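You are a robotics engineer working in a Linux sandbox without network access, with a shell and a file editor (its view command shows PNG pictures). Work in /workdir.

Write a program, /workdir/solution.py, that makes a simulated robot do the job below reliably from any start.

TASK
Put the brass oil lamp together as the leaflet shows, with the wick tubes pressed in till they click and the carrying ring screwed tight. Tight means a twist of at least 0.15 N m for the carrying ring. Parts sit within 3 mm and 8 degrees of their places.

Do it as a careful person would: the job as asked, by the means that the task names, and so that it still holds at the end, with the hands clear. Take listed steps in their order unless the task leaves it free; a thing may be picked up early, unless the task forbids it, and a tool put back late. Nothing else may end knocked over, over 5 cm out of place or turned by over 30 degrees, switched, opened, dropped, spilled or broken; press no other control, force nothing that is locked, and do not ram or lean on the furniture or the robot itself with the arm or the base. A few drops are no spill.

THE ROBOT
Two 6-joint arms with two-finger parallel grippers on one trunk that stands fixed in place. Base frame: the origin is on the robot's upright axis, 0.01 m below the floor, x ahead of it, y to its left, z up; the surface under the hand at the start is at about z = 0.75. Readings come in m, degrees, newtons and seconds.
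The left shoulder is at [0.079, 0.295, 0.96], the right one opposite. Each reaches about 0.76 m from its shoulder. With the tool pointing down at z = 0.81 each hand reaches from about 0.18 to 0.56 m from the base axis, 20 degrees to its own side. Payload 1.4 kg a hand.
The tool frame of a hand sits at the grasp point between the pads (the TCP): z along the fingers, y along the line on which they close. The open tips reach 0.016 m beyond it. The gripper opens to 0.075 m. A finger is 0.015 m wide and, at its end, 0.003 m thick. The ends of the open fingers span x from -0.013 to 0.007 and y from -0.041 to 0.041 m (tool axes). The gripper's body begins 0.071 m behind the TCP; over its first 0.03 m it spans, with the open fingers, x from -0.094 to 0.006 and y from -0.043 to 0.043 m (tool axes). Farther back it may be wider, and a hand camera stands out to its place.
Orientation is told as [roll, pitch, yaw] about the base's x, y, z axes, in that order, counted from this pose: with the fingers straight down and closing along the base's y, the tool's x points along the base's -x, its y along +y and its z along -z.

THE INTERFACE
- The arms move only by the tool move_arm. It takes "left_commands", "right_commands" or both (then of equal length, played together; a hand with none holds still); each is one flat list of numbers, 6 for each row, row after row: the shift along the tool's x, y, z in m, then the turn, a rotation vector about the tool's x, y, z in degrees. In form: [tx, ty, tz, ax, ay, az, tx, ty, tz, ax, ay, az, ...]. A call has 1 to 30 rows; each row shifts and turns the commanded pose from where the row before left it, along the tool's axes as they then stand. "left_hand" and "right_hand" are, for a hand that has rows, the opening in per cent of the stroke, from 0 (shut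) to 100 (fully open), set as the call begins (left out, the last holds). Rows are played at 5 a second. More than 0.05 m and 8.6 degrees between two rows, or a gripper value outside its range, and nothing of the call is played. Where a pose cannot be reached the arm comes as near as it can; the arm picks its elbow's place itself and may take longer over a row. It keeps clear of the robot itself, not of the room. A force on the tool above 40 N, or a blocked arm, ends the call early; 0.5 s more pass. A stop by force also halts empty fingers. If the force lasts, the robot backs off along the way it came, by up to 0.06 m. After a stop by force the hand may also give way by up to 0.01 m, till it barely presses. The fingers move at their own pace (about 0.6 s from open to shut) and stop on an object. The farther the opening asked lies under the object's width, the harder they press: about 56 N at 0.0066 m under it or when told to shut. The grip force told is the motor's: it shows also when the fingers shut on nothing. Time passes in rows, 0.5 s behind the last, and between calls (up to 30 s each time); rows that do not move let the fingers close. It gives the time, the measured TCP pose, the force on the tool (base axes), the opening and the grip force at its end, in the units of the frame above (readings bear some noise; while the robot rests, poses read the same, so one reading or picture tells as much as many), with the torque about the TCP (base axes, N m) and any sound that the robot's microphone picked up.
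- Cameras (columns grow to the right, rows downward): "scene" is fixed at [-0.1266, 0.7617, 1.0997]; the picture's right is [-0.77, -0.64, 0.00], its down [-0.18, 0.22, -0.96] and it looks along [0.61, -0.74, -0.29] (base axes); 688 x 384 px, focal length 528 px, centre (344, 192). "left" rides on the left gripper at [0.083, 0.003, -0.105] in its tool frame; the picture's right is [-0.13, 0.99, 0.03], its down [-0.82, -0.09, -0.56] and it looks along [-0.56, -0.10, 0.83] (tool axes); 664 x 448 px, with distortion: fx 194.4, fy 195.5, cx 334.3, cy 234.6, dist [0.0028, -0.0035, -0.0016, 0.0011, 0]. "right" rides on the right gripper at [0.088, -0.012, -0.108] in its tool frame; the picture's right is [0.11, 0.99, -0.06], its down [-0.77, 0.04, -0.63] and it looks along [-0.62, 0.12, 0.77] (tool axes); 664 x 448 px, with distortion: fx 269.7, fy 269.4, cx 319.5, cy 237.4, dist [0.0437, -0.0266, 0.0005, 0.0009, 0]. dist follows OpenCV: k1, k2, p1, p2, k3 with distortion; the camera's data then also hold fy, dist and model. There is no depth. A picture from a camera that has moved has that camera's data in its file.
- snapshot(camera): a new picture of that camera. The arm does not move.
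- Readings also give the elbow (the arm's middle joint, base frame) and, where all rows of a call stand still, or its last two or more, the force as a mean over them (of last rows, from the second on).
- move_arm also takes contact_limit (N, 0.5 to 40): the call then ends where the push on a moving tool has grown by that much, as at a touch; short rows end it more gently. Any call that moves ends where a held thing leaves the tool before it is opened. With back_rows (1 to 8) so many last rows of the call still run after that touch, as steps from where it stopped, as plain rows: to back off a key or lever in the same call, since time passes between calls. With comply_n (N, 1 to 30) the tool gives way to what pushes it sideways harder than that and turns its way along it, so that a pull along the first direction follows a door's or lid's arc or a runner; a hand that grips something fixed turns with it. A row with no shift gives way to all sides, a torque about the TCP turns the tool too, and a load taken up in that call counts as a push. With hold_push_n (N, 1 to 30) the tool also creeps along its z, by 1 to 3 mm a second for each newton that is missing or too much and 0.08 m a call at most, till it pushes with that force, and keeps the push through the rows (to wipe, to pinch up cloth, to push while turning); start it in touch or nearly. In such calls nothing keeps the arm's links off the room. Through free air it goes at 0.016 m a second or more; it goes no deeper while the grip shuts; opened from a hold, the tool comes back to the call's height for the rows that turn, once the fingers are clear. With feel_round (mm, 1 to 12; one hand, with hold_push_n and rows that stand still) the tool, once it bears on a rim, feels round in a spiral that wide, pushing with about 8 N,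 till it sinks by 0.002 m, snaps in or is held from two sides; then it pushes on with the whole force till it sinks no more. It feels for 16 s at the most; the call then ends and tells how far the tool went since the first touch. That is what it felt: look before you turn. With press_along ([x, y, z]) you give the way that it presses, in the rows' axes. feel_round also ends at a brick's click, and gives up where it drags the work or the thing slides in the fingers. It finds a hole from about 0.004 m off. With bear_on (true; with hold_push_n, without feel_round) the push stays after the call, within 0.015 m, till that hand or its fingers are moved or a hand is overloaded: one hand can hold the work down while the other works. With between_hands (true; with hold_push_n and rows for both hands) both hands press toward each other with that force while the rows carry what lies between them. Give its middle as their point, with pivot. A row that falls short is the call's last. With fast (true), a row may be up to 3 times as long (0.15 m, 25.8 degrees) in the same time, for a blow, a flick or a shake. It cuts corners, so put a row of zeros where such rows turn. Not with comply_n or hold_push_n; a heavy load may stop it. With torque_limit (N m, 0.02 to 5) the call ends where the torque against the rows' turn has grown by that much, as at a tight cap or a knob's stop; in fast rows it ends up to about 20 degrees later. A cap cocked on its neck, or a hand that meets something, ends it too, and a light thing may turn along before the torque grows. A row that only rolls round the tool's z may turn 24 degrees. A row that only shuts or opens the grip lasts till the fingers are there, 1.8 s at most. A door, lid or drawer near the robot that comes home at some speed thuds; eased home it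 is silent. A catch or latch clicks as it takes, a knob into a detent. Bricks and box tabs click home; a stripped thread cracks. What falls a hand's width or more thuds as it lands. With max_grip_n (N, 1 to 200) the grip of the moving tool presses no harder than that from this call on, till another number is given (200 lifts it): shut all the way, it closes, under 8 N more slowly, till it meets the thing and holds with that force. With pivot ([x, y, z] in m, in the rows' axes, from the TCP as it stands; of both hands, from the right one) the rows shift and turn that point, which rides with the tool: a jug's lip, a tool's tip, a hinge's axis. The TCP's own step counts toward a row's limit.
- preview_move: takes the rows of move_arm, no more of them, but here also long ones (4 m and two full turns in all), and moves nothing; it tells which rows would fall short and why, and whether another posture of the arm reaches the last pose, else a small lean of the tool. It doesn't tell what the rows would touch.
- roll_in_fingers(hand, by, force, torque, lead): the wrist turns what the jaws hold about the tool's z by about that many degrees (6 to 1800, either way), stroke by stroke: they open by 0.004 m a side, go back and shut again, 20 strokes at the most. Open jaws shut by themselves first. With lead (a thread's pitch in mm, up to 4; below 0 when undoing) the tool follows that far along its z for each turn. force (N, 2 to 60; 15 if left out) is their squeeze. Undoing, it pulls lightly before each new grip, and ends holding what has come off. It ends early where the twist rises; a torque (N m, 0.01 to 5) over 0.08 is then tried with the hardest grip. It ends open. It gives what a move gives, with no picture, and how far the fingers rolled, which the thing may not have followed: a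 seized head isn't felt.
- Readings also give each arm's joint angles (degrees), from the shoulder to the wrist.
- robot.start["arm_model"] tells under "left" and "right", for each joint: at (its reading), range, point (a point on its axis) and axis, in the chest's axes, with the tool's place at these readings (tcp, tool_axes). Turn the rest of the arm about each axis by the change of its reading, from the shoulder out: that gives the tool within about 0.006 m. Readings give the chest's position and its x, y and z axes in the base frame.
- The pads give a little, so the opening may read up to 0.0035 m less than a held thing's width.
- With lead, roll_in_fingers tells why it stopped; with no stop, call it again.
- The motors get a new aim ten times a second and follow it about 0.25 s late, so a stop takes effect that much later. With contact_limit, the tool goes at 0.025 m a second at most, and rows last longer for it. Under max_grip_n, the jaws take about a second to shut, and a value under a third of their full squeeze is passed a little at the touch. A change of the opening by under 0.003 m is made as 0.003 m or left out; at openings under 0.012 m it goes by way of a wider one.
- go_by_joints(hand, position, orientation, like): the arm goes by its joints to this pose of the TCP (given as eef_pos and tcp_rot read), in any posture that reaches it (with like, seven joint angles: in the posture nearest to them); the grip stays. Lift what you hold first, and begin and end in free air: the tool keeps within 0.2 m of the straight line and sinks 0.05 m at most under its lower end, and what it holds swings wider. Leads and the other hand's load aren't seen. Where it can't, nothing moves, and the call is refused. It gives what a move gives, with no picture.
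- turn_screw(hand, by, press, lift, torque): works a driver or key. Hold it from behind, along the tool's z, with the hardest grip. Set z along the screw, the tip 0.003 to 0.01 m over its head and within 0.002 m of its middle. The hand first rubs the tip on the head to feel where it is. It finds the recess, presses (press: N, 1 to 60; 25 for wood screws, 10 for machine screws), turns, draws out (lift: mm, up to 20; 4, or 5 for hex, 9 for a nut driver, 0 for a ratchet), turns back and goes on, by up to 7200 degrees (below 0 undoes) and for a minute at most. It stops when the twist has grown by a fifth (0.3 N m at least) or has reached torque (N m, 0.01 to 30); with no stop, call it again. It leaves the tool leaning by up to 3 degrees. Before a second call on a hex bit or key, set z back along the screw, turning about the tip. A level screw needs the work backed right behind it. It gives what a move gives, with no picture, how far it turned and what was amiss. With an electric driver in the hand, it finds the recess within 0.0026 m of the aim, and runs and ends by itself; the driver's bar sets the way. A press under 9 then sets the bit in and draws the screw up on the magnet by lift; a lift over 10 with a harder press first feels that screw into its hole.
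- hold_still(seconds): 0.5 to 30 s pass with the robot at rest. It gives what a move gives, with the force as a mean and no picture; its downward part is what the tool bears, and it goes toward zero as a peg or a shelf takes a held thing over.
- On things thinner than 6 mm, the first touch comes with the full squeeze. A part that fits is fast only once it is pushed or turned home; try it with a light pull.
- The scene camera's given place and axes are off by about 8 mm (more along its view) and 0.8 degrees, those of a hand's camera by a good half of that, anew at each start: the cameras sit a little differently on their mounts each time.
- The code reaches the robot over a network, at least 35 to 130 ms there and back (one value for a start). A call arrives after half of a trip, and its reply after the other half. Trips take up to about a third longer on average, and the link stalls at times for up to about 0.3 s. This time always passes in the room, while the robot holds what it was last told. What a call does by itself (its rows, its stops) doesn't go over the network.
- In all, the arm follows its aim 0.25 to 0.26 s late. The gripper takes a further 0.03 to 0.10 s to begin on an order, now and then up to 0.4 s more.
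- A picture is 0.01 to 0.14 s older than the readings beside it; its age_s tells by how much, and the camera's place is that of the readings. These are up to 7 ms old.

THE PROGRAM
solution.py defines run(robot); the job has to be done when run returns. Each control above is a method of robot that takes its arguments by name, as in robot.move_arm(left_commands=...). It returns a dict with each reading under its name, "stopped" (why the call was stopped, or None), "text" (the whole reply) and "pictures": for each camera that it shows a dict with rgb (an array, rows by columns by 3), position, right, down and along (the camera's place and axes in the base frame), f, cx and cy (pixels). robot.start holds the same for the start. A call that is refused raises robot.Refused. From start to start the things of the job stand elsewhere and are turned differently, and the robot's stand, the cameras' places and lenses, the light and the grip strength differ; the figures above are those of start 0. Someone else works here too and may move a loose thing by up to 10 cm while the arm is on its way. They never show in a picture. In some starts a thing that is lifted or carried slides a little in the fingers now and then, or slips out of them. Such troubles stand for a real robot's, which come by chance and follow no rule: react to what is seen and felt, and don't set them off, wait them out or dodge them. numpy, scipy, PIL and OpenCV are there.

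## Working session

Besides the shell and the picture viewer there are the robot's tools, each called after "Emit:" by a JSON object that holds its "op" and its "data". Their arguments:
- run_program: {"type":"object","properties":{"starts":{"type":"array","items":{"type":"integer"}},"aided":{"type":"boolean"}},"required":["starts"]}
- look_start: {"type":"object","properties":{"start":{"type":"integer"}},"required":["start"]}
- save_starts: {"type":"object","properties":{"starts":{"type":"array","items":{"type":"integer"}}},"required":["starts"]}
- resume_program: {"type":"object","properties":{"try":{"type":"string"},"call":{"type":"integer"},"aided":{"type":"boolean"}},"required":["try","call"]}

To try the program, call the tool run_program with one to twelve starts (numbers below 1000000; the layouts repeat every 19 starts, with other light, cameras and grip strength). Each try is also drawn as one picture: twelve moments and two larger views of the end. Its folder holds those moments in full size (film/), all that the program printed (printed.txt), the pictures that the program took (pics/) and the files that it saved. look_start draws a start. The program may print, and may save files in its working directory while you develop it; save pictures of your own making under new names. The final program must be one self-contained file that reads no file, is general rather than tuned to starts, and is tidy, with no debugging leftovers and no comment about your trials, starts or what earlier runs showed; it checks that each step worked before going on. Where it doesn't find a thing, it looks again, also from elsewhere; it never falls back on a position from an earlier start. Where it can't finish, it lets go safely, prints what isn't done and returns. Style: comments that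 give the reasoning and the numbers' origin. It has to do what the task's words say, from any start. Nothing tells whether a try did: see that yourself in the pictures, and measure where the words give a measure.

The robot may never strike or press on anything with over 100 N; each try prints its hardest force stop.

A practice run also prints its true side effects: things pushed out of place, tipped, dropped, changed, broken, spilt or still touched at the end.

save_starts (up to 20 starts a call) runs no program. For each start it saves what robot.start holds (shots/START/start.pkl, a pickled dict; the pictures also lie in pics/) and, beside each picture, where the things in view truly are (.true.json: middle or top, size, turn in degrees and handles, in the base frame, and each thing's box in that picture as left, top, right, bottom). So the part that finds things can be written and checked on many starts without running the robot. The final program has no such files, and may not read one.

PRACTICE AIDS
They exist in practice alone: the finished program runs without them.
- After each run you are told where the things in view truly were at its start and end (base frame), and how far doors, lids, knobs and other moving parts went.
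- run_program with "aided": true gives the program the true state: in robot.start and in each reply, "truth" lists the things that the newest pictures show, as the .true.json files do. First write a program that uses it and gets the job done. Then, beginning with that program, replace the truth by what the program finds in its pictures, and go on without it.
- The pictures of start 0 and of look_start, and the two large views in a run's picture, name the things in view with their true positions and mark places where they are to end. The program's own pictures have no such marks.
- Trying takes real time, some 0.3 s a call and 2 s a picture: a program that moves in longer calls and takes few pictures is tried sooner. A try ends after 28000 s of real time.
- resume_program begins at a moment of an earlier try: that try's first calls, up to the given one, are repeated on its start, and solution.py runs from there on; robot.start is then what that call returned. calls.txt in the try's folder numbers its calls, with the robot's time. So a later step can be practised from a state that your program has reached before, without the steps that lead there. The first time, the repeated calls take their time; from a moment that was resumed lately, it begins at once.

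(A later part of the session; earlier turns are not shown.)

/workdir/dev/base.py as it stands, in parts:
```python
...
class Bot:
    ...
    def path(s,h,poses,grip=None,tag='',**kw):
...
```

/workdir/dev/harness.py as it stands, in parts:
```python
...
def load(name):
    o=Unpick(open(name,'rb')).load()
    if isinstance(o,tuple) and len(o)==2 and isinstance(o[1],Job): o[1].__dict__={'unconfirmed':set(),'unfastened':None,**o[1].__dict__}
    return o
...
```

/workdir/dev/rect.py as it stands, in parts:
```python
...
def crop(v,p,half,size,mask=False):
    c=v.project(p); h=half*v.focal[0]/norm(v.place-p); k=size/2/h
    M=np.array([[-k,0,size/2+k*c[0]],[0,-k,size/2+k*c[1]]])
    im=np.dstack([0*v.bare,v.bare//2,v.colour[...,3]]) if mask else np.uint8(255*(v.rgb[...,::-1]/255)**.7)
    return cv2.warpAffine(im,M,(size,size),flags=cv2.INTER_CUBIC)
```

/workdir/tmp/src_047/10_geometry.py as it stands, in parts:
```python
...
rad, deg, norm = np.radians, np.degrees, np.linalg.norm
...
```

```bash
cd /workdir && cat src/55_search.py src/53_table.py
```

```text
# ----------------------------------------------------------------- finding

# Large parts are looked for first, since a small part's shape would fit into their brass too.
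PARTS = ["foot", "dish", "font", "arm", "shield", "shield", "baluster", "lid", "ring", "ball"] + ["cap", "tube"] * 4
SMALL = ["ball", "cap", "tube"]                # these can be told apart from near by only
PERCHED = ("shield", "ring", "cap", "tube")   # these may be on a holder or in the dish
FOLD = {"font": 4, "arm": 2, "ring": 2, "shield": 2}   # the other parts are round
# The tilts from upright (degrees, about its x axis) at which a part can rest.
RESTS = {"foot": [0], "baluster": (0, 88, 102, 180), "ball": (0, 90), "tube": (90, 0), "cap": (0, 90),
         "lid": (0, 135, 180), "dish": (0, 172), "font": (0, 180), "arm": (0, 85), "ring": (0, 95), "shield": (0, 94)}


class Evidence:
    """For each small cell of a box, whether the views show brass there that no known thing
    accounts for (up to 1), or show that there is none (down to -1)."""

    CELL = 0.0025

    def __init__(self, views, low, high, allowed):
        self.views, self.low = views, np.asarray(low)
        self.size = 4 * np.int32(np.ceil((high - self.low) / (4 * self.CELL)))
        self.brass = [np.dstack([v.colour[..., 3], np.uint8(~v.own_hand(2))]) for v in views]
        coarse = grid(*[np.arange(0, n, 4) for n in self.size])
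        coarse = coarse[allowed(self.place(coarse + 1.5))]
        grown = [np.dstack([cv2.dilate(b[..., 0], np.ones((2 * int(0.007 * self.zoom(v)) + 1,) * 2)), b[..., 1]])
                 for v, b in zip(views, self.brass)]
        coarse = coarse[self.absence(self.place(coarse + 1.5), grown) < 0.3]
        batches = np.array_split(np.int32(coarse[:, None] + grid(*[range(4)] * 3)).reshape(-1, 3), 8)
        self.cells = np.vstack([cells[self.absence(self.place(cells), self.brass) < 0.6] for cells in batches])
        self.value = 1 - 2 * self.absence(self.place(self.cells), self.brass) / 0.6

    def place(self, cells):
        return self.low + (cells + 0.5) * self.CELL

    def zoom(self, view):
        nearest = np.clip(view.place, self.low, self.low + self.size * self.CELL)
        return view.focal[0] / max(0.12, norm(view.place - nearest))

    def absence(self, points, images):
        """The share of the views that show no brass at each point; nearer ones count more."""
        self.pixels = [np.float32(view.project(points)) for view in self.views]
        weights, brass = np.zeros((2, len(self.views), len(points)), np.float32)
        for k, (view, image, pixels) in enumerate(zip(self.views, images, self.pixels)):
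            brass[k], free = sample(image, pixels).T
            weights[k] = free * view.inside(pixels) / (0.02 + ((points - view.place) ** 2).sum(1))
        self.shares = weights / (weights.sum(0) + 1e-9) * brass / 255
        return np.where((weights > 0).sum(0) >= 2, 1 - self.shares.sum(0), 1)

    def explain(self, things):
        """Leaves out the brass that these things account for."""
        left = sum(share * (1 - sample(np.uint8(view.shadow([(t.shape, t.T) for t in things], 1)), pixels))
                   for view, pixels, share in zip(self.views, self.pixels, self.shares))
        self.fresh = np.minimum(self.value, 4 * left - 0.8)
        self.field = np.full(self.size, -1, np.float32)
        self.field[tuple(self.cells.T)] = self.fresh

    def candidates(self, kind, scale, tilt, floor, perched):
        """Resting poses in which a part is filled by it and not surrounded by it: pairs of merit and thing."""
        shape, found = shape_of(kind, scale), []
        core, halo = Thing(kind, np.eye(4), scale).core, picked(shape.layer(6 * MM), 80)
        key = core[np.argmin(norm(core - core.mean(0), axis=1))]
        seeds = self.cells[self.fresh > -0.2]
        fold = FOLD.get(kind, np.inf) if tilt % 180 == 0 else 1
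        for T in spin(Z, compass(int(2 * np.pi * shape.radius / 0.007 / fold) + 1) / fold) @ spin(X, rad(tilt)):
            inner, outer = (np.int32(np.round(apply(T, points - key) / self.CELL)) for points in (core, halo))
            lowest = self.place(seeds)[:, 2] + apply(T, shape.corners - key)[:, 2].min() - floor
            places = seeds[(lowest > -0.007) & (lowest < (0.03 if perched else 0.007))]
            for step, kept in ((16, 4000), (4, 1000)):
                places = places[np.argsort(-self.cover(self.field, places[:, None] + inner[::step]))[:kept]]
            merit = self.cover(self.field, places[:, None] + inner) - 0.5 * self.cover(self.field, places[:, None] + outer)
            for _ in range(4 if len(places) else 0):
                best = places[np.argmax(merit)]
                found.append((merit.max(), Thing(kind, shifted(T, self.place(best) - apply(T, key)), scale)))
                merit[norm(places - best, axis=1) * self.CELL < shape.radius] = -9
        return found

    def tumbled(self, kind, scale, place):
        """Guesses for a part near a place that leans on something, by a random search that narrows down."""
        shape = shape_of(kind, scale)
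        points = np.vstack([picked(Thing(kind, np.eye(4), scale).core, 80), picked(shape.layer(6 * MM), 40)]) - shape.middle
        T = pose(place + 0.25 * shape.radius * np.random.randn(800, 3), Rotation.random(800).as_matrix())
        for blur, kept in ((3, 300), (2, 100), (1, 40), (0.5, 40)):
            field, best = ndimage.gaussian_filter(self.field, blur), np.full(len(T), -9.0)
            for share in np.geomspace(1, 0.2, 16):
                trial = nudged(T, np.random.randn(len(T), 6) * np.repeat([1, 2 / shape.radius], 3) * share * blur * self.CELL)
                cells = np.int32((apply(trial, points) - self.low) / self.CELL)
                merit = self.cover(field, cells[:, :80]) - 0.5 * (blur <= 1) * self.cover(field, cells[:, 80:])
                T[merit > best], best = trial[merit > best], np.maximum(best, merit)
            T = T[np.argsort(-best)[:kept]]
        return [Thing(kind, U @ pose(-shape.middle), scale) for U in T]

    def densest(self, allowed):
        """Where most of the brass that is left lies together; None if there is hardly any."""
        places = self.place(self.cells)
        mass = ndimage.uniform_filter(np.maximum(self.field + 0.6, 0), 5)[tuple(self.cells.T)] * allowed(places)
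        log('   densest', round(float(mass.max(initial=0)), 2))
        return places[mass.argmax()] if mass.max(initial=0) > 0.2 else None

    def cover(self, field, cells):
        return field.ravel()[np.ravel_multi_index(np.moveaxis(cells, -1, 0), self.size, mode="clip")].mean(-1)


def best_views(views, point, count):
    """The views that show a point largest."""
    def zoom(view):
        free = all(np.isinf(solid.first_hit(apply(inv(T), view.place), apply(inv(T), [point])))
                   for solid, T in view.hands)
        return free * view.inside(view.project(point), 8) * view.focal[0] / norm(view.place - point)
    return sorted(views, key=zoom)[-count:]


def likeness(outlines):
    """How well outlines lie on edges of brass: about 0.7 if they are right, 0.1 by chance.
    Inner edges add to it as far as they are met better than by chance (0.3)."""
    support = np.concatenate([outline.support for outline in outlines])
    detail = np.concatenate([outline.detail for outline in outlines])
    return support.sum() / (len(support) + 5) + 0.3 * (detail - 0.3).sum() / (len(detail) + 15)


def distinctness(outlines):
    """The like for edges of any colour, as of steel, or of brass before brass."""
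    contrast = np.concatenate([outline.contrast for outline in outlines])
    return contrast.sum() / (len(contrast) + 5)


def brassiness(view, points):
    """How far a view shows brass (up to 1) or bare table (down to -1) at each set of points."""
    pixels = view.project(points)
    signs = (np.float32(view.colour[..., 3]) - view.bare) / 255 * ~view.own_hand(4)
    return np.mean(view.inside(pixels) * sample(signs, pixels), -1)


def presence(views, part, parts):
    """The share of brass in those pixels where this part alone would show it; 0.6 if there are none."""
    brass, area = 0.6 * 20, 20
    for view in views:
        own = ndimage.binary_erosion(view.shadow([(part.shape, part.T)]))
        own &= ~view.shadow([(p.shape, p.T) for p in parts if p is not part], 2) & ~view.own_hand(3)
        brass, area = brass + view.colour[own, 3].sum() / 255, area + own.sum()
    return brass / area


def whiteness(views, point):
    """How clearly (0 to 1) a point shows as a wick does: twice as bright as the table, and not yellow."""
    colours = np.array([sample(v.rgb, v.project([point]))[0] / v.arm.table_colour for v in views])
    _, g, b = np.log(colours + 0.05).T
    return np.mean(np.sort(np.clip(np.minimum(b - 0.15, 0.3 - g + b) / 0.2, 0, 1))[len(views) // 3:])


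def rated(guesses, views, others, tilt):
    """Fits the guesses, which may tilt by about so much. Returns pairs of merit and guess, the best first."""
    pairs = []
    for guess in guesses:
        play = freedom(0.003, 0.003, tilt, 0.2, 0.03 * (guess.kind == "foot"))
        merit = likeness(fit(views, [([guess], play)], others, 0.005)[0][0]) - 0.35 * tilt   # freedom flatters a fit
        if guess.kind == "tube":
            merit += 0.2 * whiteness(views, guess.at(0, 0, 30.5)) - 0.05
        if not any(norm(guess.middle - other.middle) < 0.011 for other in others):
            pairs.append((merit, guess))
    return sorted(pairs, key=lambda pair: -pair[0])


def end_for_end(tube):
    """A tube turned about its collar. Its outline fits fairly well that way, too."""
    return Thing("tube", tube.T @ pose(0.029 * tube.scale * Z) @ spin(X, np.pi), tube.scale)


def distinct(guesses):
    """Leaves out the guesses that are turned almost like an earlier one."""
    kept = []
    for guess in guesses:
        twins = (guess.T @ spin(Z, compass(FOLD.get(guess.kind, 36))))[:, :3, :3]
        if all(norm(twins - other.T[:3, :3], axis=(1, 2)).min() * guess.shape.radius > 0.014 for other in kept):
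            kept.append(guess)
    return kept


def find_part(views, evidence, kinds, known, scale, floor, fallen, least):
    """The best match for one of these kinds in the brass that is left; None if none is good.
    The kinds in fallen may lie in any way at all."""
    evidence.explain(known)
    rests = [(kind, tilt) for kind in kinds for tilt in RESTS[kind][:None if kind in (*fallen, "cap") else 1]]
    ranked = sorted([(merit, guess, (kind, tilt)) for kind, tilt in rests
                     for merit, guess in evidence.candidates(kind, scale, tilt, floor, kind in (*fallen, *PERCHED))],
                    key=lambda entry: -entry[0])
    best, found = least, None
    for _ in range(4):
        if not ranked or best > least + 0.2:
            break
        place, radius = ranked[0][1].middle, min(ranked[0][1].shape.radius, 0.03)
        here = [entry for entry in ranked if norm(entry[1].middle - place) < radius]
        ranked = [entry for entry in ranked if norm(entry[1].middle - place) >= radius]
        resting = [guess for rest in rests for guess in distinct([g for _, g, r in here if r == rest][:30])[:3]]
        nearest = best_views(views, place, 6)
        pairs = rated(resting, nearest, known, 0.01)
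        pairs += rated([end_for_end(guess) for _, guess in pairs if guess.kind == "tube"][:2], nearest, known, 0.01)
        leaning = [copy.copy(guess) for _, guess in pairs if guess.kind in fallen][:3]
        for kind in set(kinds) & set(fallen):
            leaning += distinct(evidence.tumbled(kind, scale, place))[:4]
        pairs += rated(leaning, nearest, known, 0.2)
        log('    guesses', place.round(3), ' '.join('%s%d%s %.2f' % (g.kind[0], deg(np.arccos(g.T[2, 2] * .99999)), '~' * (g in leaning), m) for m, g in sorted(pairs, key=lambda p: -p[0])[:8]))
        best, found = max([(best, found)] + pairs, key=lambda pair: pair[0])
    if found:   #dev
        found.score = best   #dev
    return found


def dish_floor(dish, points):
    """The height of the dish's inside under points in its frame."""
    return np.interp(norm(points[..., :2], axis=-1) / MM / dish.scale, *DISH_FLOOR) * MM * dish.scale


def blotches(view, dish):
    """What a view shows that a round, empty dish would not, in four layers: darkness against the
    dish to both sides, the two parts of the slope of edges, and where these can be told at all."""
    inside = view.shadow([(dish.shape, dish.T)], 1)
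    free = ~(view.shadow([(Solid(dish.shape.lumps[1:]), dish.T)], 1) | view.own_hand(3))
    spots = apply(inv(dish.T), view.at_height(np.argwhere(inside)[:, ::-1], dish.at(0, 0, 14)[2]))
    rays = spots - apply(inv(dish.T), view.place)
    for _ in range(8):
        floor = dish_floor(dish, unit(spots * (1, 1, 0)) * np.clip(norm(spots[:, :2], axis=1), 0.015, 0.045)[:, None])
        spots += 0.5 * rays * ((floor - spots[:, 2]) / rays[:, 2])[:, None]
    tones = cv2.GaussianBlur(np.float32(view.rgb), (0, 0), 0.8)
    turns = spin(Z, np.outer(np.linspace(-1, 1, 25), np.minimum(0.024 / norm(spots[:, :2], axis=1), 1.1)))
    around = sample(free * np.log(tones[..., 1] + 4), view.project((dish.T @ turns @ pose(spots))[..., :3, 3]))
    dark = view.colour[..., 3] / 255
    dark[inside] = np.clip((np.minimum(around[1:12], around[13:24]).max(0) - around[12] - 0.02) / 0.15, 0, 1)
    dark = cv2.morphologyEx(dark * free, cv2.MORPH_CLOSE, np.ones((5, 5)))   # over a cap's gleam
    slope = np.stack([cv2.Sobel(tones, -1, dx, 1 - dx, scale=1 / 8) for dx in (1, 0)], -1)
    slope = np.take_along_axis(slope, norm(slope, axis=3).argmax(2)[..., None, None], 2)[:, :, 0]
    layers = np.dstack([dark, slope / np.hypot(norm(slope, axis=2, keepdims=True), 3), free])
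    return np.float32(layers * free[..., None])


def search_dish(views, dish, kind, others):
    """Tries every way for a part to rest in the dish; returns the best merit with its thing."""
    shape, maps, found = shape_of(kind, dish.scale), [blotches(view, dish) for view in views], []
    spots = grid(*[np.arange(-48, 48.1, 1.5)] * 2, [0]) * MM
    spots = spots[np.abs(norm(spots, axis=1) - 0.031) < 0.017]
    for toward, tilt in [(0, 0), *grid(compass(8), [0.25]), *grid(compass(24), rad([57, 72, 87]))]:
        T = spin(Z, toward) @ spin(X, tilt) @ pose(-shape.middle)
        points = spots[:, None] + apply(T, thinned(shape.surface, 0.004))
        poses = dish.T @ shifted(T, spots + np.outer((dish_floor(dish, points) - points[..., 2]).max(1), Z))
        for other in others:
            poses = poses[norm(apply(poses, shape.middle) - other.middle, axis=1) > 0.021]
        core = apply(poses, picked(shape.layer(-1.5 * MM), 30))
        cover = sum(sample(layers, view.project(core)).mean(1) for view, layers in zip(views, maps))
        cover = cover[:, 0] / (cover[:, 3] + 0.5)
        poses, cover = poses[np.argsort(cover)[-150:]], np.sort(cover)[-150:]
        edge = 0
        for view, layers in zip(views, maps):
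            eye = apply(inv(dish.T @ T), view.place)
            points, along, outward, rim = shape.edges(eye, 0.002)
            rim &= np.isinf(shape.first_hit(eye, points + 0.1 * MM * outward))
            pixels = view.project(apply(poses, points[rim]))
            tangent = unit(view.project(apply(poses, points[rim] + MM * along[rim])) - pixels)
            slope = sample(layers, pixels)[..., 1:3]
            edge += (np.abs((slope[..., ::-1] * (1, -1) * tangent).sum(2)) - np.abs((slope * tangent).sum(2))).mean(1)
        merit = 0.3 * cover + edge / len(views)
        found.append((merit.max(), Thing(kind, poses[np.argmax(merit)], dish.scale)))
    return max(found, key=lambda pair: pair[0])
# ------------------------------------------------------------------- table

def learn_table_colours(views):
    """Each camera's colour of the table, which fills most of the space before the robot."""
    spots = grid(np.arange(0.36, 0.56, 0.01), np.arange(-0.45, 0.45, 0.01), [0.75])
    for arm in dict.fromkeys(view.arm for view in views):
        colours = []
        for view in (v for v in views if v.arm is arm):
            pixels = view.project(spots)
            pixels = pixels[view.inside(pixels) & (sample(np.uint8(view.own_hand(6)), pixels) == 0)]
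            colours.append(sample(view.rgb, pixels))
        arm.table_colour = np.median(np.vstack(colours), 0)
    for view in views:
        view.classify()


class Table:
    """The table top, and how high anything other than the lamp's parts stands on it."""

    CELL = 0.005
    XS, YS = np.arange(0.1, 0.95, CELL), np.arange(-0.85, 0.85, CELL)   # as far as the arms reach
    TALL = 0.1

    def __init__(self, views):
        masks = {view: np.dstack([view.bare, np.uint8(~view.own_hand(6))]) for view in views}
        self.spots = grid(self.XS, self.YS)
        # At the top's height the views agree best on where its edges are (things on it add 5 mm).
        heights = np.arange(0.71, 0.781, 0.005)
        votes = [self.votes(masks, np.c_[self.spots[::7], np.full(len(self.spots[::7]), z)]) for z in heights]
        self.z = heights[np.argmin([np.sum(bare * (seen - bare) / (seen + 1)) for bare, seen in votes])] - 0.005
        self.carve(masks)

    @staticmethod
    def votes(masks, points):
        """How many views show bare table at each point, and how many show the point at all."""
        bare, seen = np.zeros((2, len(points)))
        for view, mask in masks.items():
            pixels = view.project(points)
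            inside = view.inside(pixels)
            value, free = sample(mask, pixels[inside]).T
            bare[inside] += free * value / 255
            seen[inside] += free
        return bare, seen

    def carve(self, masks):
        """A spot is taken up from the table to the height at which the table shows behind it."""
        heights, taken = np.zeros(len(self.spots)), np.arange(len(self.spots))
        for height in np.arange(0.002, self.TALL + 0.004, 0.004):
            bare, seen = self.votes(masks, np.c_[self.spots[taken], np.full(len(taken), self.z + height)])
            taken = taken[bare < 0.6 + 0.1 * seen]
            heights[taken] = height + 0.002
        heights = heights.reshape(len(self.XS), -1)
        labels, _ = ndimage.label(ndimage.binary_opening(heights == 0, iterations=3))
        bare = np.argwhere(labels == np.argmax(np.bincount(labels[labels > 0])))
        corners = cv2.boxPoints(cv2.minAreaRect(np.float32(bare[:, ::-1])))
        top = cv2.fillConvexPoly(np.zeros(heights.shape, np.uint8), np.int32(corners.round()), 1)
        top = ndimage.binary_erosion(top, iterations=1)
        tall = ndimage.binary_opening(heights >= self.TALL, iterations=3) | ~top
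        self.margin = ndimage.distance_transform_edt(~tall) * self.CELL
        # The only tall thing on the table is the leaflet, which leans back by 30 degrees.
        heights[tall] = np.minimum(0.28, 0.02 + 2 * ndimage.distance_transform_edt(tall) * self.CELL)[tall]
        # Beyond the far and side edges there may be walls; between table and robot there is air.
        near = np.vstack([corners, [(self.cell((0, y))[1], 0) for y in (-0.6, 0.6)]])
        room = cv2.fillConvexPoly(np.zeros(heights.shape, np.uint8), cv2.convexHull(np.int32(near)), 1)
        heights[~top] = np.where(ndimage.binary_dilation(room, iterations=2), 0, 0.2)[~top]
        heights[top & ~tall & ~ndimage.binary_erosion(top, iterations=4)] = 0   # the edge's own blur
        # The table never shows behind the middle of something wide: that is a board, 22 mm high with its pegs.
        wide = ndimage.distance_transform_edt((heights > 0) & ~tall) * self.CELL > 0.035
        wide = ndimage.binary_dilation(wide, iterations=9)
        self.heights = np.where(tall, heights, np.minimum(heights, np.where(wide, 0.022, 0.05)))

    def leave_out(self, part):
        """Takes a known part off the map. A holder is no more than 22 mm high beside a part on it."""
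        gap = cKDTree(part.surface[:, :2]).query(self.spots, distance_upper_bound=0.05)[0].reshape(self.heights.shape)
        gap[self.margin == 0] = np.inf
        if part.lowest > self.z + 0.005 or part.kind in ("shield", "ring"):
            self.heights[(gap < 0.05) & (self.heights > 0.022)] = 0.022
        self.heights[gap < 0.009] = 0

    @property
    def points(self):
        """Points on the tops and sides of what stands on the table."""
        heights, lowest = self.heights.ravel(), ndimage.minimum_filter(self.heights, 3).ravel()
        sides = [np.c_[self.spots, np.full(len(lowest), h)][(lowest < h) & (h < heights)]
                 for h in np.arange(0.005, 0.28, 0.006)]
        return np.vstack(sides + [np.c_[self.spots, heights][heights > 0]]) + self.z * Z

    def specks(self):
        """The places of small things that stand by themselves."""
        labels, _ = ndimage.label(ndimage.binary_dilation(self.heights > 0))
        spots = [self.spots[(labels == label).ravel() & (self.heights > 0.005).ravel()] for label in range(1, labels.max() + 1)]
        return [np.r_[s.mean(0), self.z + 0.008] for s in spots if 3 <= len(s) <= 80 and self.margin[self.cell(s)].min() > 0.01]

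    def cell(self, points):
        cells = np.round((np.asarray(points)[..., :2] - (self.XS[0], self.YS[0])) / self.CELL)
        return tuple(np.moveaxis(np.int32(np.clip(cells, 0, (len(self.XS) - 1, len(self.YS) - 1))), -1, 0))

    def holds(self, points):
        return self.margin[self.cell(points)] > 0
```

```bash
cd /workdir && cat src/75_job.py; cat dev/harness.py dev/full.py
```

```text
# --------------------------------------------------------------------- job

STEPS = ["foot", "baluster", "dish", "ball", "font"] + ["tube"] * 4 + ["cap"] * 4 + ["lid", "arm", "ring"] + ["shield"] * 2


class Job(Mounting):
    """Goes through the leaflet's steps, checks each, and mends what goes wrong."""

    def left(self):
        return list((Counter(STEPS) - Counter(part.kind for part in self.lamp)).elements())

    def due(self):
        return next(iter(self.left()), None)

    def choose_spot(self):
        """The lamp is built where one hand can stand over it to turn the ring, and the other
        still reaches it well. The lane leads from the foot's place to there."""
        foot = self.part("foot")
        self.main = main = self.arms[int(self.part("foot" if "ring" in self.missing() else "ring").middle[1] < 0)]
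        spots = grid(np.arange(0.34, 0.5, 0.01), np.arange(-0.3, 0.301, 0.01), [foot.T[2, 3]])
        lanes = np.linspace(foot.T[:3, 3], spots, 12)
        room = self.room(self.parts)[self.table.cell(lanes)]
        tools = hand_pose(spots + Z * 0.25 * self.scale, azimuth(spots - main.root) + rad([[-90], [0], [90]]), rad(20))
        q = main.joints_for(tools, 3)
        costs = np.where(main.leeway(q) > 0.04, 0.5 * strain(main, q), 99 * norm(spots - main.root, axis=1)).max(0)
        costs += ((norm((spots - self.rig.other(main).root)[:, :2], axis=1) - 0.46) / 0.08) ** 2
        costs += (np.maximum(0, 0.13 - room[-1]) / 0.04) ** 2 + (np.maximum(0, 0.39 - spots[:, 0]) / 0.04) ** 2
        costs += np.maximum(0, 0.078 - room[3:]).sum(0) / 0.0002
        costs += 0.7 * sum(self.gap(part, lanes).min(0) < 0.085 for part in self.parts if part is not foot)
        self.lane = lanes[:, np.argmin(costs)]
        log('spot', self.lane[-1], costs.min(), [float(norm((self.lane[-1] - a.root)[:2]).round(3)) for a in self.arms])

    @staticmethod
    def gap(part, places):
        return cKDTree(part.surface[:, :2]).query(places[..., :2])[0]

    def make_room(self):
        """Moves the parts that lie in the dish, in the lane, or where the lamp will bar the way to them.
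        The shields are better left in their rack, since they cannot stand elsewhere."""
        spot = self.lane[-1]
        font = pose(spot + 0.113 * Z) @ spin(Z, azimuth(spot - self.main.root) + np.pi / 4)
        lamp = [Thing("foot", pose(spot), self.scale), Thing("font", font, self.scale)]
        for thing in sorted(self.loose(), key=lambda part: (not self.in_dish(part), part.middle[0])):
            if thing.kind != "foot" and (self.in_dish(thing) or self.gap(thing, self.lane[1:]).min() < 0.085
                                         or thing.kind != "shield" and not self.within_reach(thing, 7, extra=lamp)):
                self.put_aside(thing)

    def set_foot(self):
        self.choose_spot()
        self.make_room()
        foot = self.part("foot")
        if norm(self.lane[-1] - self.lane[0]) > 0.015:
            views = self.examine(foot)
            self.move(foot, Site(pose(self.lane[-1]) @ spin(Z, compass(24)), 0, 0), views)
        views = self.close_ups(foot.middle, 0.27, 4, foot, 70)
        fit(views, [([foot], freedom(0.004, 0.002, 0.005, 0, 0.01))], self.parts, 0.006)
        log('foot', foot.T[:3, 3], foot.T[:3, 2], foot.scale, self.scale)
        if foot in self.doubted or norm(foot.T[:3, 3] - self.lane[-1]) > 0.025:
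            raise Failed("the foot is not on its spot")
        self.lamp.append(foot)
        self.lane[:] = foot.T[:3, 3]

    def mount(self, kind):
        site = self.site(kind)
        arm = self.fetch(kind, site)
        thing = arm.held
        self.rig.heard -= CLICKS
        for tries_left in (2, 1, 0):
            costs = placing(self.space(arm, [thing], other=PARK), self.site(kind), arm.opening, thing.in_hand)
            if np.isinf(costs.min()):
                raise Failed(f"the {kind} cannot be put in as it is held")
            try:
                self.insert(arm, np.argmin(costs))
                break
            except Failed as trouble:
                print(f"setback: {trouble}")
                log('RETRY', trouble)
                self.back_off(arm)
                if not (arm.held and tries_left):
                    raise Failed(f"the {kind} is not put in") from trouble
                self.park(self.rig.other(arm))
                self.inspect()
        if not site.arm:
            self.release(arm)
            if self.seated([self.look(arm) for arm in self.arms], thing) > 0.3:
                self.unconfirmed.remove(thing)
            else:   # it, or what bears it, may have turned as the fingers let go
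                self.inspect()

    def fasten(self, part):
        if part.kind == "tube":
            self.press(part)
        else:
            self.screw(part)

    def seated(self, views, part):
        """How well views show a part in its seat: about 0.6 if it is there, and 0.1 if the seat is empty."""
        twin, others = copy.copy(part), [other for other in self.parts if other is not part]
        outlines = fit(views, [([twin], freedom(0.001, 0.001, 0.01, 0.01))], others, 0.002)[0][0]
        log('   seated', part.kind, round(likeness(outlines), 2), round(presence(views, part, self.parts), 2), (step_between(part.T, twin.T) / MM).round(1)[[0, 1, 2, 5]])
        return likeness(outlines) + 0.25 * presence(views, part, self.parts)

    def confirm(self, part, views):
        """A part of the lamp that does not show in its seat, not even from near by, counts as lost."""
        dump((views, self.lamp, self.parts), 'cf_%s' % part.kind)
        if self.seated(views, part) < 0.3:
            views = self.close_ups(part.middle, 0.02 + viewing_distance(part.shape.radius), 3, part, 85)
            if self.seated(views, part) < 0.3:
                self.lamp.remove(part)
                self.unfastened = None if self.unfastened is part else self.unfastened
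                self.lose(part)
                raise Failed(f"the {part.kind} is not in its seat")
        self.unconfirmed.discard(part)

    def inspect(self):
        """Measures the lamp from all sides and checks the parts that could be out of their seats. Returns the views."""
        foot = self.lamp[0]
        self.doubted = [part for part in self.doubted if part is not foot]
        views = self.close_ups(foot.at(0, 0, 130), 0.27, 4, foot, 70)
        if foot in self.doubted:
            raise Failed("the lamp is not where it was")
        fit(views, [(self.lamp, freedom(0.004, 0.001, 0.002))], self.parts, 0.006)
        self.lane[:] = foot.T[:3, 3]
        for group in filter(None, (self.mounted("font", "tube", "cap"), self.mounted("arm", "shield"), self.mounted("ring"))):
            angles = np.linspace(-np.pi, np.pi, 91) / FOLD[group[0].kind]
            turns = turned(np.eye(4), np.outer(angles, Z), foot.middle)
            points = apply(turns, np.vstack([part.core for part in group]))
            turn = turns[np.argmax(sum(brassiness(view, points) for view in views) - 0.1 * np.abs(angles))]
            for part in group:
                part.T = turn @ part.T
            fit(views, [(group, freedom(yaw=0.05))], self.parts, 0.004)
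            log('   yaw', group[0].kind, deg(azimuth(turn[:3, 0])).round(), deg(azimuth(group[0].T[:3, 0])).round(1))
        for part in list(self.lamp):
            if part.kind in ("cap", "shield") or part in self.unconfirmed or part is self.unfastened:
                self.confirm(part, views)
        return views

    def look_into_seats(self, kind, views):
        """A part that has been given up for lost may be in a seat after all."""
        goals = self.site(kind).goals
        for goal in goals[np.unique(goals[:, :3, 3].round(3), axis=0, return_index=True)[1]]:
            guess = Thing(kind, goal, self.scale)
            if self.seated(views, guess) > 0.42:
                self.parts.append(guess)
                return self.seat(guess, goal)

    def arm_askew(self):
        """How far the shade arm is from the middle between two spouts, in degrees."""
        turn = azimuth(self.part("arm").T[:3, 0]) - azimuth(self.part("font").T[:3, 0])
        return abs(deg(wrap(turn - np.pi / 4, np.pi / 2)))

    def dropped(self, arm):
        """A part has slipped from the fingers. Over its seat, it may well have fallen into it."""
        thing, arm.held = arm.held, None
        if self.lamp and thing.kind == self.due():
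            goals = self.site(thing.kind).goals
            goal = goals[np.argmin(norm(goals[:, :2, 3] - thing.T[:2, 3], axis=1))]
            if norm(goal[:2, 3] - thing.T[:2, 3]) < 0.004:
                return self.seat(thing, goal)
        self.lose(thing)

    def back_off(self, arm):
        """Takes a hand out of the work, with its part if it still has it."""
        thing, rise = arm.held, 0.025
        if thing and thing.kind != "foot":
            with contextlib.suppress(Failed):
                arm.close(arm.squeeze)
            top = self.part("foot").at(0, 0, ROD_TOP)
            threaded = norm((thing.middle - top)[:2]) < 0.02
            rise += threaded * max(0, top[2] - thing.at(0, 0, HUB_BOTTOM * (thing.kind == "arm"))[2])
            if arm.opening < (0.009 if threaded and thing.kind in STACK else 0.0008):   # on the rod, or on nothing
                self.dropped(arm)
        with contextlib.suppress(Failed):
            if arm.held and thing.kind != "foot":
                self.lift(arm, rise)
            elif arm.held or self.space(arm).clearance(arm.q) < 0.008:
                self.release(arm)

    def withdraw(self):
        """Empties and parks both hands."""
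        for arm in sorted(self.arms, key=lambda arm: -arm.opening):
            self.back_off(arm)
            if arm.held:
                self.put_back(arm)
            self.park(arm)

    def catch_up(self):
        """Looks into what the pictures have put in doubt, and for what is missing."""
        if "thud" in self.rig.heard:
            self.rig.heard.remove("thud")
            self.doubted += self.lamp[:1]
        while self.doubted:
            part = self.doubted[0]
            self.doubted = [other for other in self.doubted if other is not part]
            if part in self.lamp:
                views = self.inspect()
                if self.due() in self.missing() and not self.unfastened:
                    self.look_into_seats(self.due(), views)
            elif part in self.parts:
                self.examine(part)
        # What a whole search has not turned up is sought again only when the work cannot go on without it.
        if self.vain_hunts < (1 if any(part.kind == self.due() for part in self.loose()) else 3):
            self.hunt()

    def advance(self):
        """Does the next thing that is to be done. Tells whether there was one."""
        if not self.unfastened:
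            self.catch_up()
        kind = self.due()
        if self.unfastened:
            self.fasten(self.unfastened)
        elif kind == "foot":
            self.set_foot()
        elif kind:
            if kind in ("dish", "font"):
                self.make_room()
            if kind in ("lid", "ring"):   # the last chances to get at what is under them
                self.inspect()
            if kind == "ring" and self.arm_askew() > 5:   # of the 8 degrees allowed, 3 are left for the measure's error
                self.lamp.remove(self.part("arm"))
                raise Failed("the shade arm is askew")
            self.mount(kind)
        else:
            self.inspect()
            return False
        if not self.unfastened: checkpoint(self, '%02d' % len(self.lamp))   #dev
        return True

    def assemble(self):
        setbacks, troubled = Counter(), False
        while True:
            try:
                if troubled:
                    self.withdraw()
                    self.doubted += self.lamp[:1]
                    troubled = False
                    self.catch_up()
                if not self.advance():
                    return
            except (Failed, ValueError) as trouble:   # numpy raises the latter where a search comes up empty
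                print(f"setback: {trouble}")
                log('SETBACK', trouble, '' if isinstance(trouble, Failed) else __import__('traceback').format_exc())
                troubled = True
                setbacks[len(self.lamp)] += 1
                checkpoint(self, 'setback%d' % setbacks.total())
                if setbacks[len(self.lamp)] > 6:
                    raise


def run(robot):
    job = Job(Rig(robot))
    try:
        job.take_stock(job.survey())
        checkpoint(job, 'stock')
        job.assemble()
        print("the lamp is put together" if job.arm_askew() < 8 else "not done: the shade arm has ended up askew")
    except (Failed, ValueError) as trouble:
        steps = [f"fastening the {job.unfastened.kind}"] if job.unfastened else []
        print(f"given up, since {trouble}; not done: {', '.join(steps + job.left())}")
    for _ in range(3):
        with contextlib.suppress(Failed, ValueError):
            return job.withdraw()
import mod; from sol import *; import sys, sol, pickle, time, traceback, os
import resource,ctypes
trim=ctypes.CDLL(None).malloc_trim
class Proxy:
    def __init__(s,robot,n=0): s._r=robot; s.n=n; s.start=robot.start; s.Refused=robot.Refused; s.last=robot.start; s.truth=robot.start.get('truth'); s.f=open('replies.pkl','ab')
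    def __getattr__(s,name):
        f=getattr(s._r,name)
        def g(**k):
            r=f(**k); s.n+=1
            if 'left_eef_pos' in r: s.last=r
            if r.get('truth'): s.truth=r['truth']
            pickle.dump((s.n,name,k,{a:b for a,b in r.items() if a!='pictures'}),s.f); s.f.flush()
            odd={a:b for a,b in r.items() if not a.startswith(('left_','right_','chest','time_s','text','pictures','truth','arm_model','taken','left joints allow','right joints allow')) and b is not None}
            if odd: log('   ',name,odd)
            return r
        return g
P=[None]
def log(*a):
    p=P[0]
    with open('log.txt','a') as f: print('%d %.0fs'%(p.n,p.last['time_s']) if p else '',*a,file=f)
sol.log=log
def begin(robot):
    P[0]=Proxy(robot); return P[0]
class Pick(pickle.Pickler):
    def persistent_id(s,o): return 'robot' if isinstance(o,Proxy) else None
class Unpick(pickle.Unpickler):
    def persistent_load(s,i): return P[0]
def dump(o,name):
    with open(name,'wb') as f: Pick(f).dump(o)
def _view(d):
    v=View.__new__(View); v.__dict__.update(d); return v
def _set(v,d): v.__dict__.update(d)
class Light(Pick):
    def reducer_override(s,o):
        if isinstance(o,Landmarks): return type(None),()
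        if isinstance(o,View): return _view,({k:x for k,x in o.__dict__.items() if k not in('colour','bare','descriptors','bearings','blur')},)
        return NotImplemented
def light(o,name):
    with open('d_%04d_%s.pkl'%(P[0].n if P[0] else 0,name),'wb') as f: Light(f).dump(o)
sol.dump=light
def lload(name):
    o=load(name); views=o[0] if isinstance(o,tuple) else o
    for v in views:
        if hasattr(v.arm,'table_colour'): v.classify()
    return o
def load(name):
    o=Unpick(open(name,'rb')).load()
    if isinstance(o,tuple) and len(o)==2 and isinstance(o[1],Job): o[1].__dict__={'unconfirmed':set(),'unfastened':None,**o[1].__dict__}
    return o
sol.checkpoint=checkpoint
def resume(robot,path):
    begin(robot); n,o=load('/workdir/runs/'+path); P[0].n=n; return o
def replies(p):
    R=[];f=open(p,'rb')
    try:
        while 1: R.append(pickle.load(f))
    except EOFError: return R
import glob
def cal(s):
    return load(sorted(glob.glob(f'/workdir/runs/*_start{s}/ck_cal.pkl'))[-1])[1]
STARTS=(0,2,3,5,10,11,14,15,16,17,18)
def stock(s):
    return load(sorted(glob.glob(f'/workdir/runs/*_start{s}/ck_stock.pkl'))[-1])[1]
def job(robot,path):
    j=resume(robot,path); j.__class__=Job; j.rig.robot=P[0]; J[0]=j; return j
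J=[None]
def guarded(f):
    def run(robot):
        try: f(robot)
        except Exception as e:
            log('CRASH',repr(e),[f'{os.path.basename(x.filename)}:{x.lineno}' for x in traceback.extract_tb(e.__traceback__)])
            if J[0]: checkpoint(J[0],'crash')
    return run
import fcntl
G=[]
def gate(n=4):
    """at most n programs in the memory-hungry stage; leaves at checkpoint 'stock'"""
    import select
    while not G:
        for k in range(n):
            f=open(f'/workdir/tmp/gate{k}','w')
            try: fcntl.flock(f,fcntl.LOCK_EX|fcntl.LOCK_NB); G.append(f); break
            except OSError: f.close()
        else: select.select([],[],[],2)
import json
def reviews(run,j,a,b):
    """the views of a run's snapshots a..b, rebuilt with job j's calibration"""
    out=[]; files=iter(sorted(glob.glob(f'/workdir/runs/{run}/pics/*.png'),key=lambda f:int(os.path.basename(f).split('_')[0]))[3:])
    for n,name,k,r in replies(f'/workdir/runs/{run}/replies.pkl'):
        if n>b: break
        if name=='snapshot': f=next(files)
        if 'left_eef_pos' in r and n>a-8:
            for arm in j.arms:
                q=arm.q; arm.read(r); arm.slack=np.where(abs(arm.q-q)>.01,np.sign(arm.q-q),arm.slack)
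        if n>=a and name=='snapshot':
            c=k['camera']; assert c in f
            pic=dict(json.load(open(f[:-3]+'json')),rgb=cv2.imread(f)[...,::-1])
            class R:
                def snapshot(s,camera): return {'pictures':{c:pic}}
            j.rig.robot=R(); out.append(j.rig.look(j.arms[c=='right'])); out[-1].n=n
    return out
import sys; sys.path.insert(0,'/workdir/dev')
from rect import *
@guarded
def run(robot):
    gate(); sol.run(begin(robot)); log('END',J[0].left())
```

```bash
cd /workdir && ls runs/048_start78/pics | wc -l; ls runs/048_start78/pics | tail -4; cat runs/048_start78/pics/$(ls runs/048_start78/pics | grep json | tail -1); python - <<'E'
import json,glob,os,numpy as np
fs=sorted(glob.glob('runs/048_start78/pics/*.json'),key=lambda f:int(os.path.basename(f).split('_')[0]))
p=np.array([.478,.085,.74])
for f in fs:
    if 'true' in f: continue
    d=json.load(open(f))
    if 'position' not in d: continue
    r=p-np.array(d['position']); c=r@np.array(d['along'])/np.linalg.norm(r)
    if np.linalg.norm(r)<.24 and c>.9: print(os.path.basename(f),round(np.linalg.norm(r),3),round(c,2),end='; ')
E
```

```text
1042
977_right.json
977_right.png
997_left.json
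997_left.png
{"position": [0.4298, 0.2723, 0.8805], "right": [-0.3123, 0.8688, -0.3844], "down": [0.3463, 0.4809, 0.8055], "along": [0.8846, 0.1185, -0.4511], "f": 192.6, "cx": 321.4, "cy": 218.6, "fy": 192.5, "dist": [-0.0194, 0.0079, -0.0009, 0.0015, 0], "model": "radial", "age_s": 0.032}121_left.json 0.22 0.99; 124_left.json 0.177 0.92; 128_left.json 0.177 0.9; 131_left.json 0.204 0.96; 134_left.json 0.215 0.96; 138_left.json 0.219 0.98; 536_left.json 0.228 0.96; 583_left.json 0.215 0.99; 587_left.json 0.226 0.95; 590_left.json 0.191 0.94; 593_left.json 0.197 0.94; 596_left.json 0.21 0.97; 599_left.json 0.212 0.97; 602_left.json 0.21 0.97; 605_left.json 0.205 0.96; 889_left.json 0.21 0.98; 1096_left.json 0.211 0.96; 1099_left.json 0.216 0.97; 1103_left.json 0.213 0.97; 1106_left.json 0.21 0.96; 1435_left.json 0.211 0.96; 1438_left.json 0.216 0.97; 1441_left.json 0.213 0.97; 1444_left.json 0.211 0.96; 
```

```bash
cd /workdir && cat > dev/crop.py <<'E'
"""crop.py run x y z half(mm) calls... : crops of a built-file run's pictures round a point"""
import sys,json,glob,os,numpy as np,cv2
run=sys.argv[1]; p=np.array(list(map(float,sys.argv[2:5]))); half=float(sys.argv[5])/1000; tiles=[]
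for n in sys.argv[6:]:
    f=glob.glob(f'/workdir/runs/{run}/pics/{int(n):03d}_*.png')[0]; d=json.load(open(f[:-3]+'json'))
    R=np.array([d['right'],d['down'],d['along']]); r=R@(p-d['position'])
    K=np.array([[d['f'],0,d['cx']],[0,d.get('fy',d['f']),d['cy']],[0,0,1]])
    uv=cv2.projectPoints(r[None],np.zeros(3),np.zeros(3),K,np.array(d.get('dist',[0.]*5)))[0].ravel()
    h=half*d['f']/np.linalg.norm(r); s=150/h
    t=cv2.warpAffine(cv2.imread(f),np.array([[s,0,150-s*uv[0]],[0,s,150-s*uv[1]]]),(300,300),flags=cv2.INTER_CUBIC)
    cv2.putText(t,os.path.basename(f)[:-4],(3,14),0,.5,(255,255,255)); tiles.append(t)
while len(tiles)%4: tiles.append(tiles[0]*0)
cv2.imwrite('/workdir/tmp/crop.png',np.vstack([np.hstack(tiles[i:i+4]) for i in range(0,len(tiles),4)]))
E
python dev/crop.py 048_start78 .478 .085 .74 70 889 1096 1099 1103 1435 1438 1441 1444
```

```text
(no output)
```

View /workdir/tmp/crop.png

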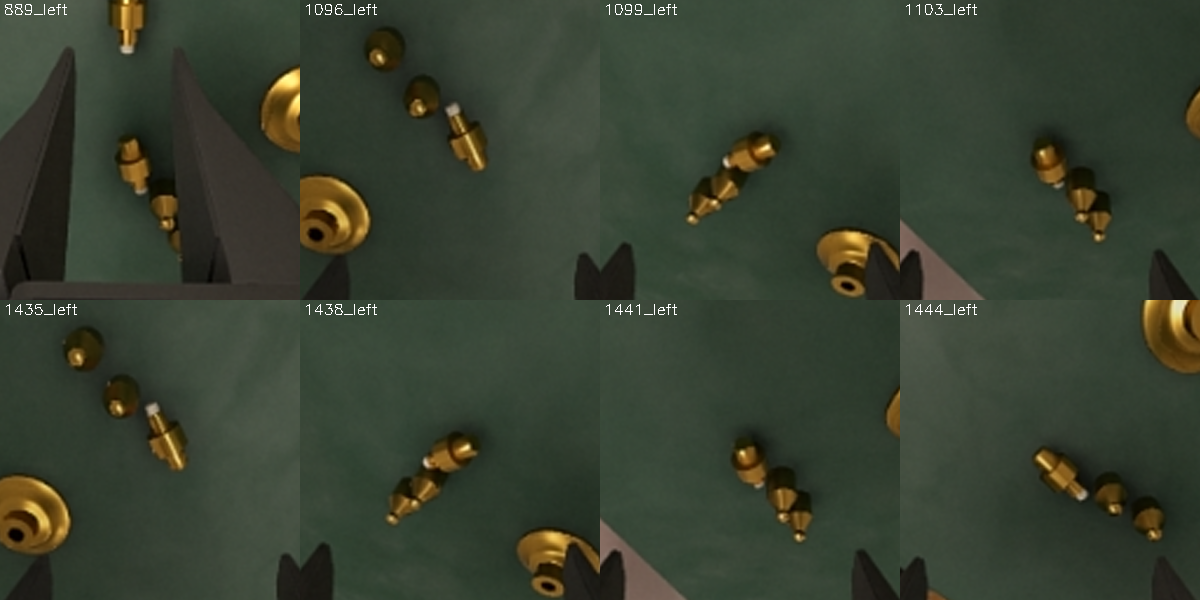

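```bash
cd /workdir && cat src/65_grips.py; grep -n snapshot runs/048_start75/calls.txt | tail -22 | tr '\n' ';'; ls runs/048_start75/pics | grep png | sort -n | tail -14 | tr '\n' ' '
```

```text
# ------------------------------------------------------------------- grips

ROUND, SIDES, FLAT, ENDS = X + Y, X, Y, Z   # the axes of a part along which fingers can close

# A place to hold a part by: its middle and width (mm), the kind of faces, how far beyond the TCP it
# is to lie (mm), the best lean of the fingers from the part's axis, the squeeze (N), a cost, and
# how far toward the fingers' slanted edge it is to lie (mm).
Hold = namedtuple("Hold", "spot width faces depth lean squeeze cost aside", defaults=[0, 0])
HOLDS = {
    "foot": [Hold((0, 0, 105), 7.7, ROUND, 0, 66, 56)],
    "baluster": [Hold((0, 0, 43), 27, ROUND, 8, 60, 30), Hold((0, 0, 43), 26, ROUND, 13, 60, 30, 3),
                 Hold((0, 0, 19), 34, ROUND, 10, 60, 30, 2)],
    "dish": [Hold((0, 0, 15), 20.8, ROUND, 11, 48, 30), Hold((0, 0, 17), 20.8, ROUND, 13, 48, 30, 3)],
    "ball": [Hold((0, 0, 11), 27.8, ROUND, 10, 44, 25), Hold((0, 0, 14), 27.8, ROUND, 14, 44, 25, 3),
             Hold((0, 0, 16.5), 26, ROUND, 15, 44, 25, 9)],
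    "font": [Hold((0, 0, 22), 56, ROUND, 8, 35, 40)],
    "tube": [Hold((0, 0, 15.5), 15.5, ROUND, 12, 76, 30), Hold((0, 0, 16), 32, ENDS, 12, 90, 15, 6)],
    "cap": [Hold((0, 0, 9), 15, ROUND, 12, 25, 15), Hold((0, 0, 11), 15, ROUND, 14, 25, 15, 3)],
    "lid": [Hold((0, 0, 17), 17.6, ROUND, 11, 30, 25), Hold((0, 0, 19), 17.6, ROUND, 13, 30, 25, 3),
            Hold((0, 0, 1.5), 47, ROUND, 10, 30, 40, 8)],
    "arm": [Hold((0, 0, 35), 19.6, ROUND, 9, 30, 40), Hold((0, 0, 40), 19.6, ROUND, 14, 20, 40, 2.5),
            Hold((ARM_END, 0, 10), 14, FLAT, 11, 45, 56, 8), Hold((-ARM_END, 0, 10), 14, FLAT, 11, 45, 56, 8)],
    "ring": [Hold((0, 0, 35), 6.4, FLAT, 4, 20, 25, 0, 6), Hold((0, 0, 9), 18, ROUND, 12, 65, 30, 5),
             Hold((0, 0, 35), 37.4, SIDES, 14, 45, 30, 8)],
    "shield": [Hold((0, 0, 50), 2.2, FLAT, 2, 25, 25, 0, 4), Hold((0, 0, 15), 18, SIDES, 13.5, 76, 40, 4, 5),
               Hold((0, 0, 45), 49.4, SIDES, 14, -40, 40, 4.9, -4)],
}

# Where a part is to go: its possible poses with their costs, and how far above them it is when it
# begins to go in. mouth is the height on the part of what goes in first, rod that of the rod's top.
# arm, if given, is the one that is to turn it there.
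Site = namedtuple("Site", "goals costs rise mouth rod arm", defaults=[0.0, 0.0, None])
# One way to do it: the tool's pose in the part's frame, and the number of the goal.
Grip = namedtuple("Grip", "arm hold tool goal cost")

LET_GO = 0.011   # how much the fingers open to let a part go


def opening_for(hold):
    return float(np.clip((hold.width + 16) * MM, 0.028, STROKE))


def grips_on(thing, hold, fine=False):
    """Poses of the tool in a part's frame, and what speaks against each."""
    along = azimuth(thing.T[:3, 0 if abs(thing.T[2, 2]) > 0.9 else 2])
    rolls = [0, -30, 30, -90, 90] + [-12, 12, -22, 22, -38, 38, -55, 55] * fine
    toward, lean, roll = grid(along + compass(24 + 24 * fine), rad(np.arange(-32, 81, 4 - 2.5 * fine)), rad(rolls)).T
    tools = inv(thing.T) @ hand_pose(thing.at(*hold.spot), toward, lean, roll) @ pose(MM * (X * hold.aside - Z * hold.depth))
    askew = np.arccos(np.clip(norm(tools[:, :3, 1] * hold.faces, axis=1), 0, 1))
    lean = np.arctan2(-tools[:, 2, 0], -tools[:, 2, 2])
    costs = hold.cost + askew / 0.08 + np.minimum(3, ((lean - rad(hold.lean)) / 0.35) ** 2)
    return tools[askew < 0.62], costs[askew < 0.62]


def squeezed(thing, hold, tool):
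    """A part's pose in the hand, once the fingers have centred it and turned its faces to theirs."""
    T = inv(tool)
    spot = apply(T, np.multiply(hold.spot, MM * thing.scale))
    return shifted(turned(T, swing(T[:3, :3] @ unit(tool[:3, 1] * hold.faces), Y), spot), -spot[1] * Y)


def comfort(space, tools, costs, opening, before, after, count):
    """Adds to costs that of bringing the tool to each pose from the like one in before, and on toward
    that in after; inf where it cannot be. Only so many of the most promising are looked at."""
    arm, total = space.arm, np.full(len(tools), np.inf)
    T = np.stack([tools, (3 * tools + before) / 4, before, after], 1)
    q = arm.inverse(T[:, :3]) - arm.errors[0]
    aloft = apply(tools, np.vstack([PALM.lumps[0], CAMERA.lumps[1]]))[..., 2].min(1) > space.floor
    rough = np.where(aloft & (arm.leeway(q).min(1) > -0.15), costs + strain(arm, q).max(1), np.inf)
    order = np.argsort(rough)[:min(count, np.isfinite(rough).sum())]
    for some in np.array_split(order, len(order) // 30 + 1):
        q = arm.joints_for(T[some], 3)
        within = arm.leeway(q[:, :3]).min(1) > 0.03
        some, q = some[within], np.where(np.isnan(q), q[:, :1], q)[within]
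        chancy = 2 * (arm.leeway(q[:, :3]).min(1) < 0.07)   # a grip never turns out quite as planned
        gaps = space.clearance(q, opening, 0.008)
        tight = ((0.008 - gaps) / 0.018).sum(1) + np.where(gaps.min(1) < 0.5 * MM, np.inf, 0)
        total[some] = costs[some] + tight + chancy + strain(arm, q[:, :3]).max(1) + 0.5 * np.cos(q[:, 0, 4]) ** 2
    return total


def picking(space, thing, hold, tools, costs):
    tools = thing.T @ tools
    return comfort(space, tools, costs, opening_for(hold), tools @ pose(-0.04 * Z), shifted(tools, 0.04 * Z),
                   400 + len(tools) // 10)


def headroom(in_hand):
    """How far the rod can come through a held part before it nears the palm."""
    return PALM.first_hit(in_hand[:3, 3], apply(in_hand, [Z]), 0.007)[0]


def placing(space, site, width, in_hand):
    """The cost of bringing a held part to each goal of a site."""
    drop = max(0, site.rod - headroom(in_hand))
    tools = site.goals @ inv(in_hand)
    costs = site.costs + (drop / 0.02) ** 2 + np.zeros(len(tools))
    if site.rise:   # the hand's own camera should see the part go in, and its body not stand in the other's way
        eyes, mouths = apply(tools, space.arm.mount[:3, 3]), apply(site.goals, Z * site.mouth)
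        sight = mouths + Z * site.rise + np.linspace(0.15, 0.9, 15)[:, None, None] * (eyes - mouths)
        between = (tools[:, :3, 2] * heading(azimuth(mouths - space.arm.rig.other(space.arm).root))).sum(1)
        costs += 2.5 * (space.distance(sight, 0.01).min(0) < 0.006) + (np.maximum(0, between - 0.3) / 0.3) ** 2
    above, tools = shifted(tools, Z * (site.rise + 0.022)), shifted(tools, Z * drop)
    return comfort(space, tools, costs, width + LET_GO, above, tools @ pose(-0.04 * Z), 80)


def best_grip(thing, site, here, there, fine):
    """The cheapest grip for one arm, given its room at the part's place and at the site; or None."""
    best = Grip(None, None, None, None, np.inf)
    makeshift = site.rise == 0 or thing.kind == "ring" and not site.arm   # whether holds that cost 5 and more will do
    for hold in HOLDS[thing.kind]:
        if hold.cost < best.cost and (hold.cost < 5 or makeshift):
            tools, costs = grips_on(thing, hold, fine)
            if site.arm:   # at this lean the wrist stands over the ring, and can turn it
                costs[np.abs(tools[:, 2, 0] + np.sin(rad(hold.lean))) > 0.1] = np.inf
            costs = picking(here, thing, hold, tools, costs)
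            tried = set()
            for k in itertools.takewhile(lambda k: costs[k] < best.cost and len(tried) < 80, np.argsort(costs)):
                in_hand = squeezed(thing, hold, tools[k])
                way = tuple(np.round(in_hand[:3, [0, 2] if thing.kind in FOLD else 2].ravel() * 16))
                if way not in tried:
                    tried.add(way)
                    total = costs[k] + placing(there, site, hold.width * MM, in_hand)
                    if total.min() < best.cost:
                        best = Grip(here.arm, hold, tools[k], np.argmin(total), total.min())
    return best if best.arm else None
1913:1913 3236.5 s snapshot;1916:1916 3243.0 s snapshot;1919:1919 3247.2 s snapshot;1922:1922 3249.9 s snapshot;1925:1925 3254.4 s snapshot;1928:1928 3259.1 s snapshot;1931:1931 3265.3 s snapshot;1934:1934 3268.0 s snapshot;1937:1937 3275.6 s snapshot;1940:1940 3281.7 s snapshot;1943:1943 3316.7 s snapshot;1951:1951 3329.3 s snapshot;1954:1954 3335.8 s snapshot;1957:1957 3340.0 s snapshot;1960:1960 3342.6 s snapshot;1963:1963 3346.8 s snapshot;1966:1966 3351.4 s snapshot;1969:1969 3357.7 s snapshot;1972:1972 3360.3 s snapshot;1975:1975 3367.9 s snapshot;1978:1978 3374.2 s snapshot;1981:1981 3410.2 s snapshot;2013_right.png 2016_right.png 2019_right.png 2028_right.png 2031_right.png 2034_right.png 2037_right.png 2040_right.png 2043_right.png 2046_right.png 2049_right.png 2052_right.png 2055_right.png 2058_right.png 
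```

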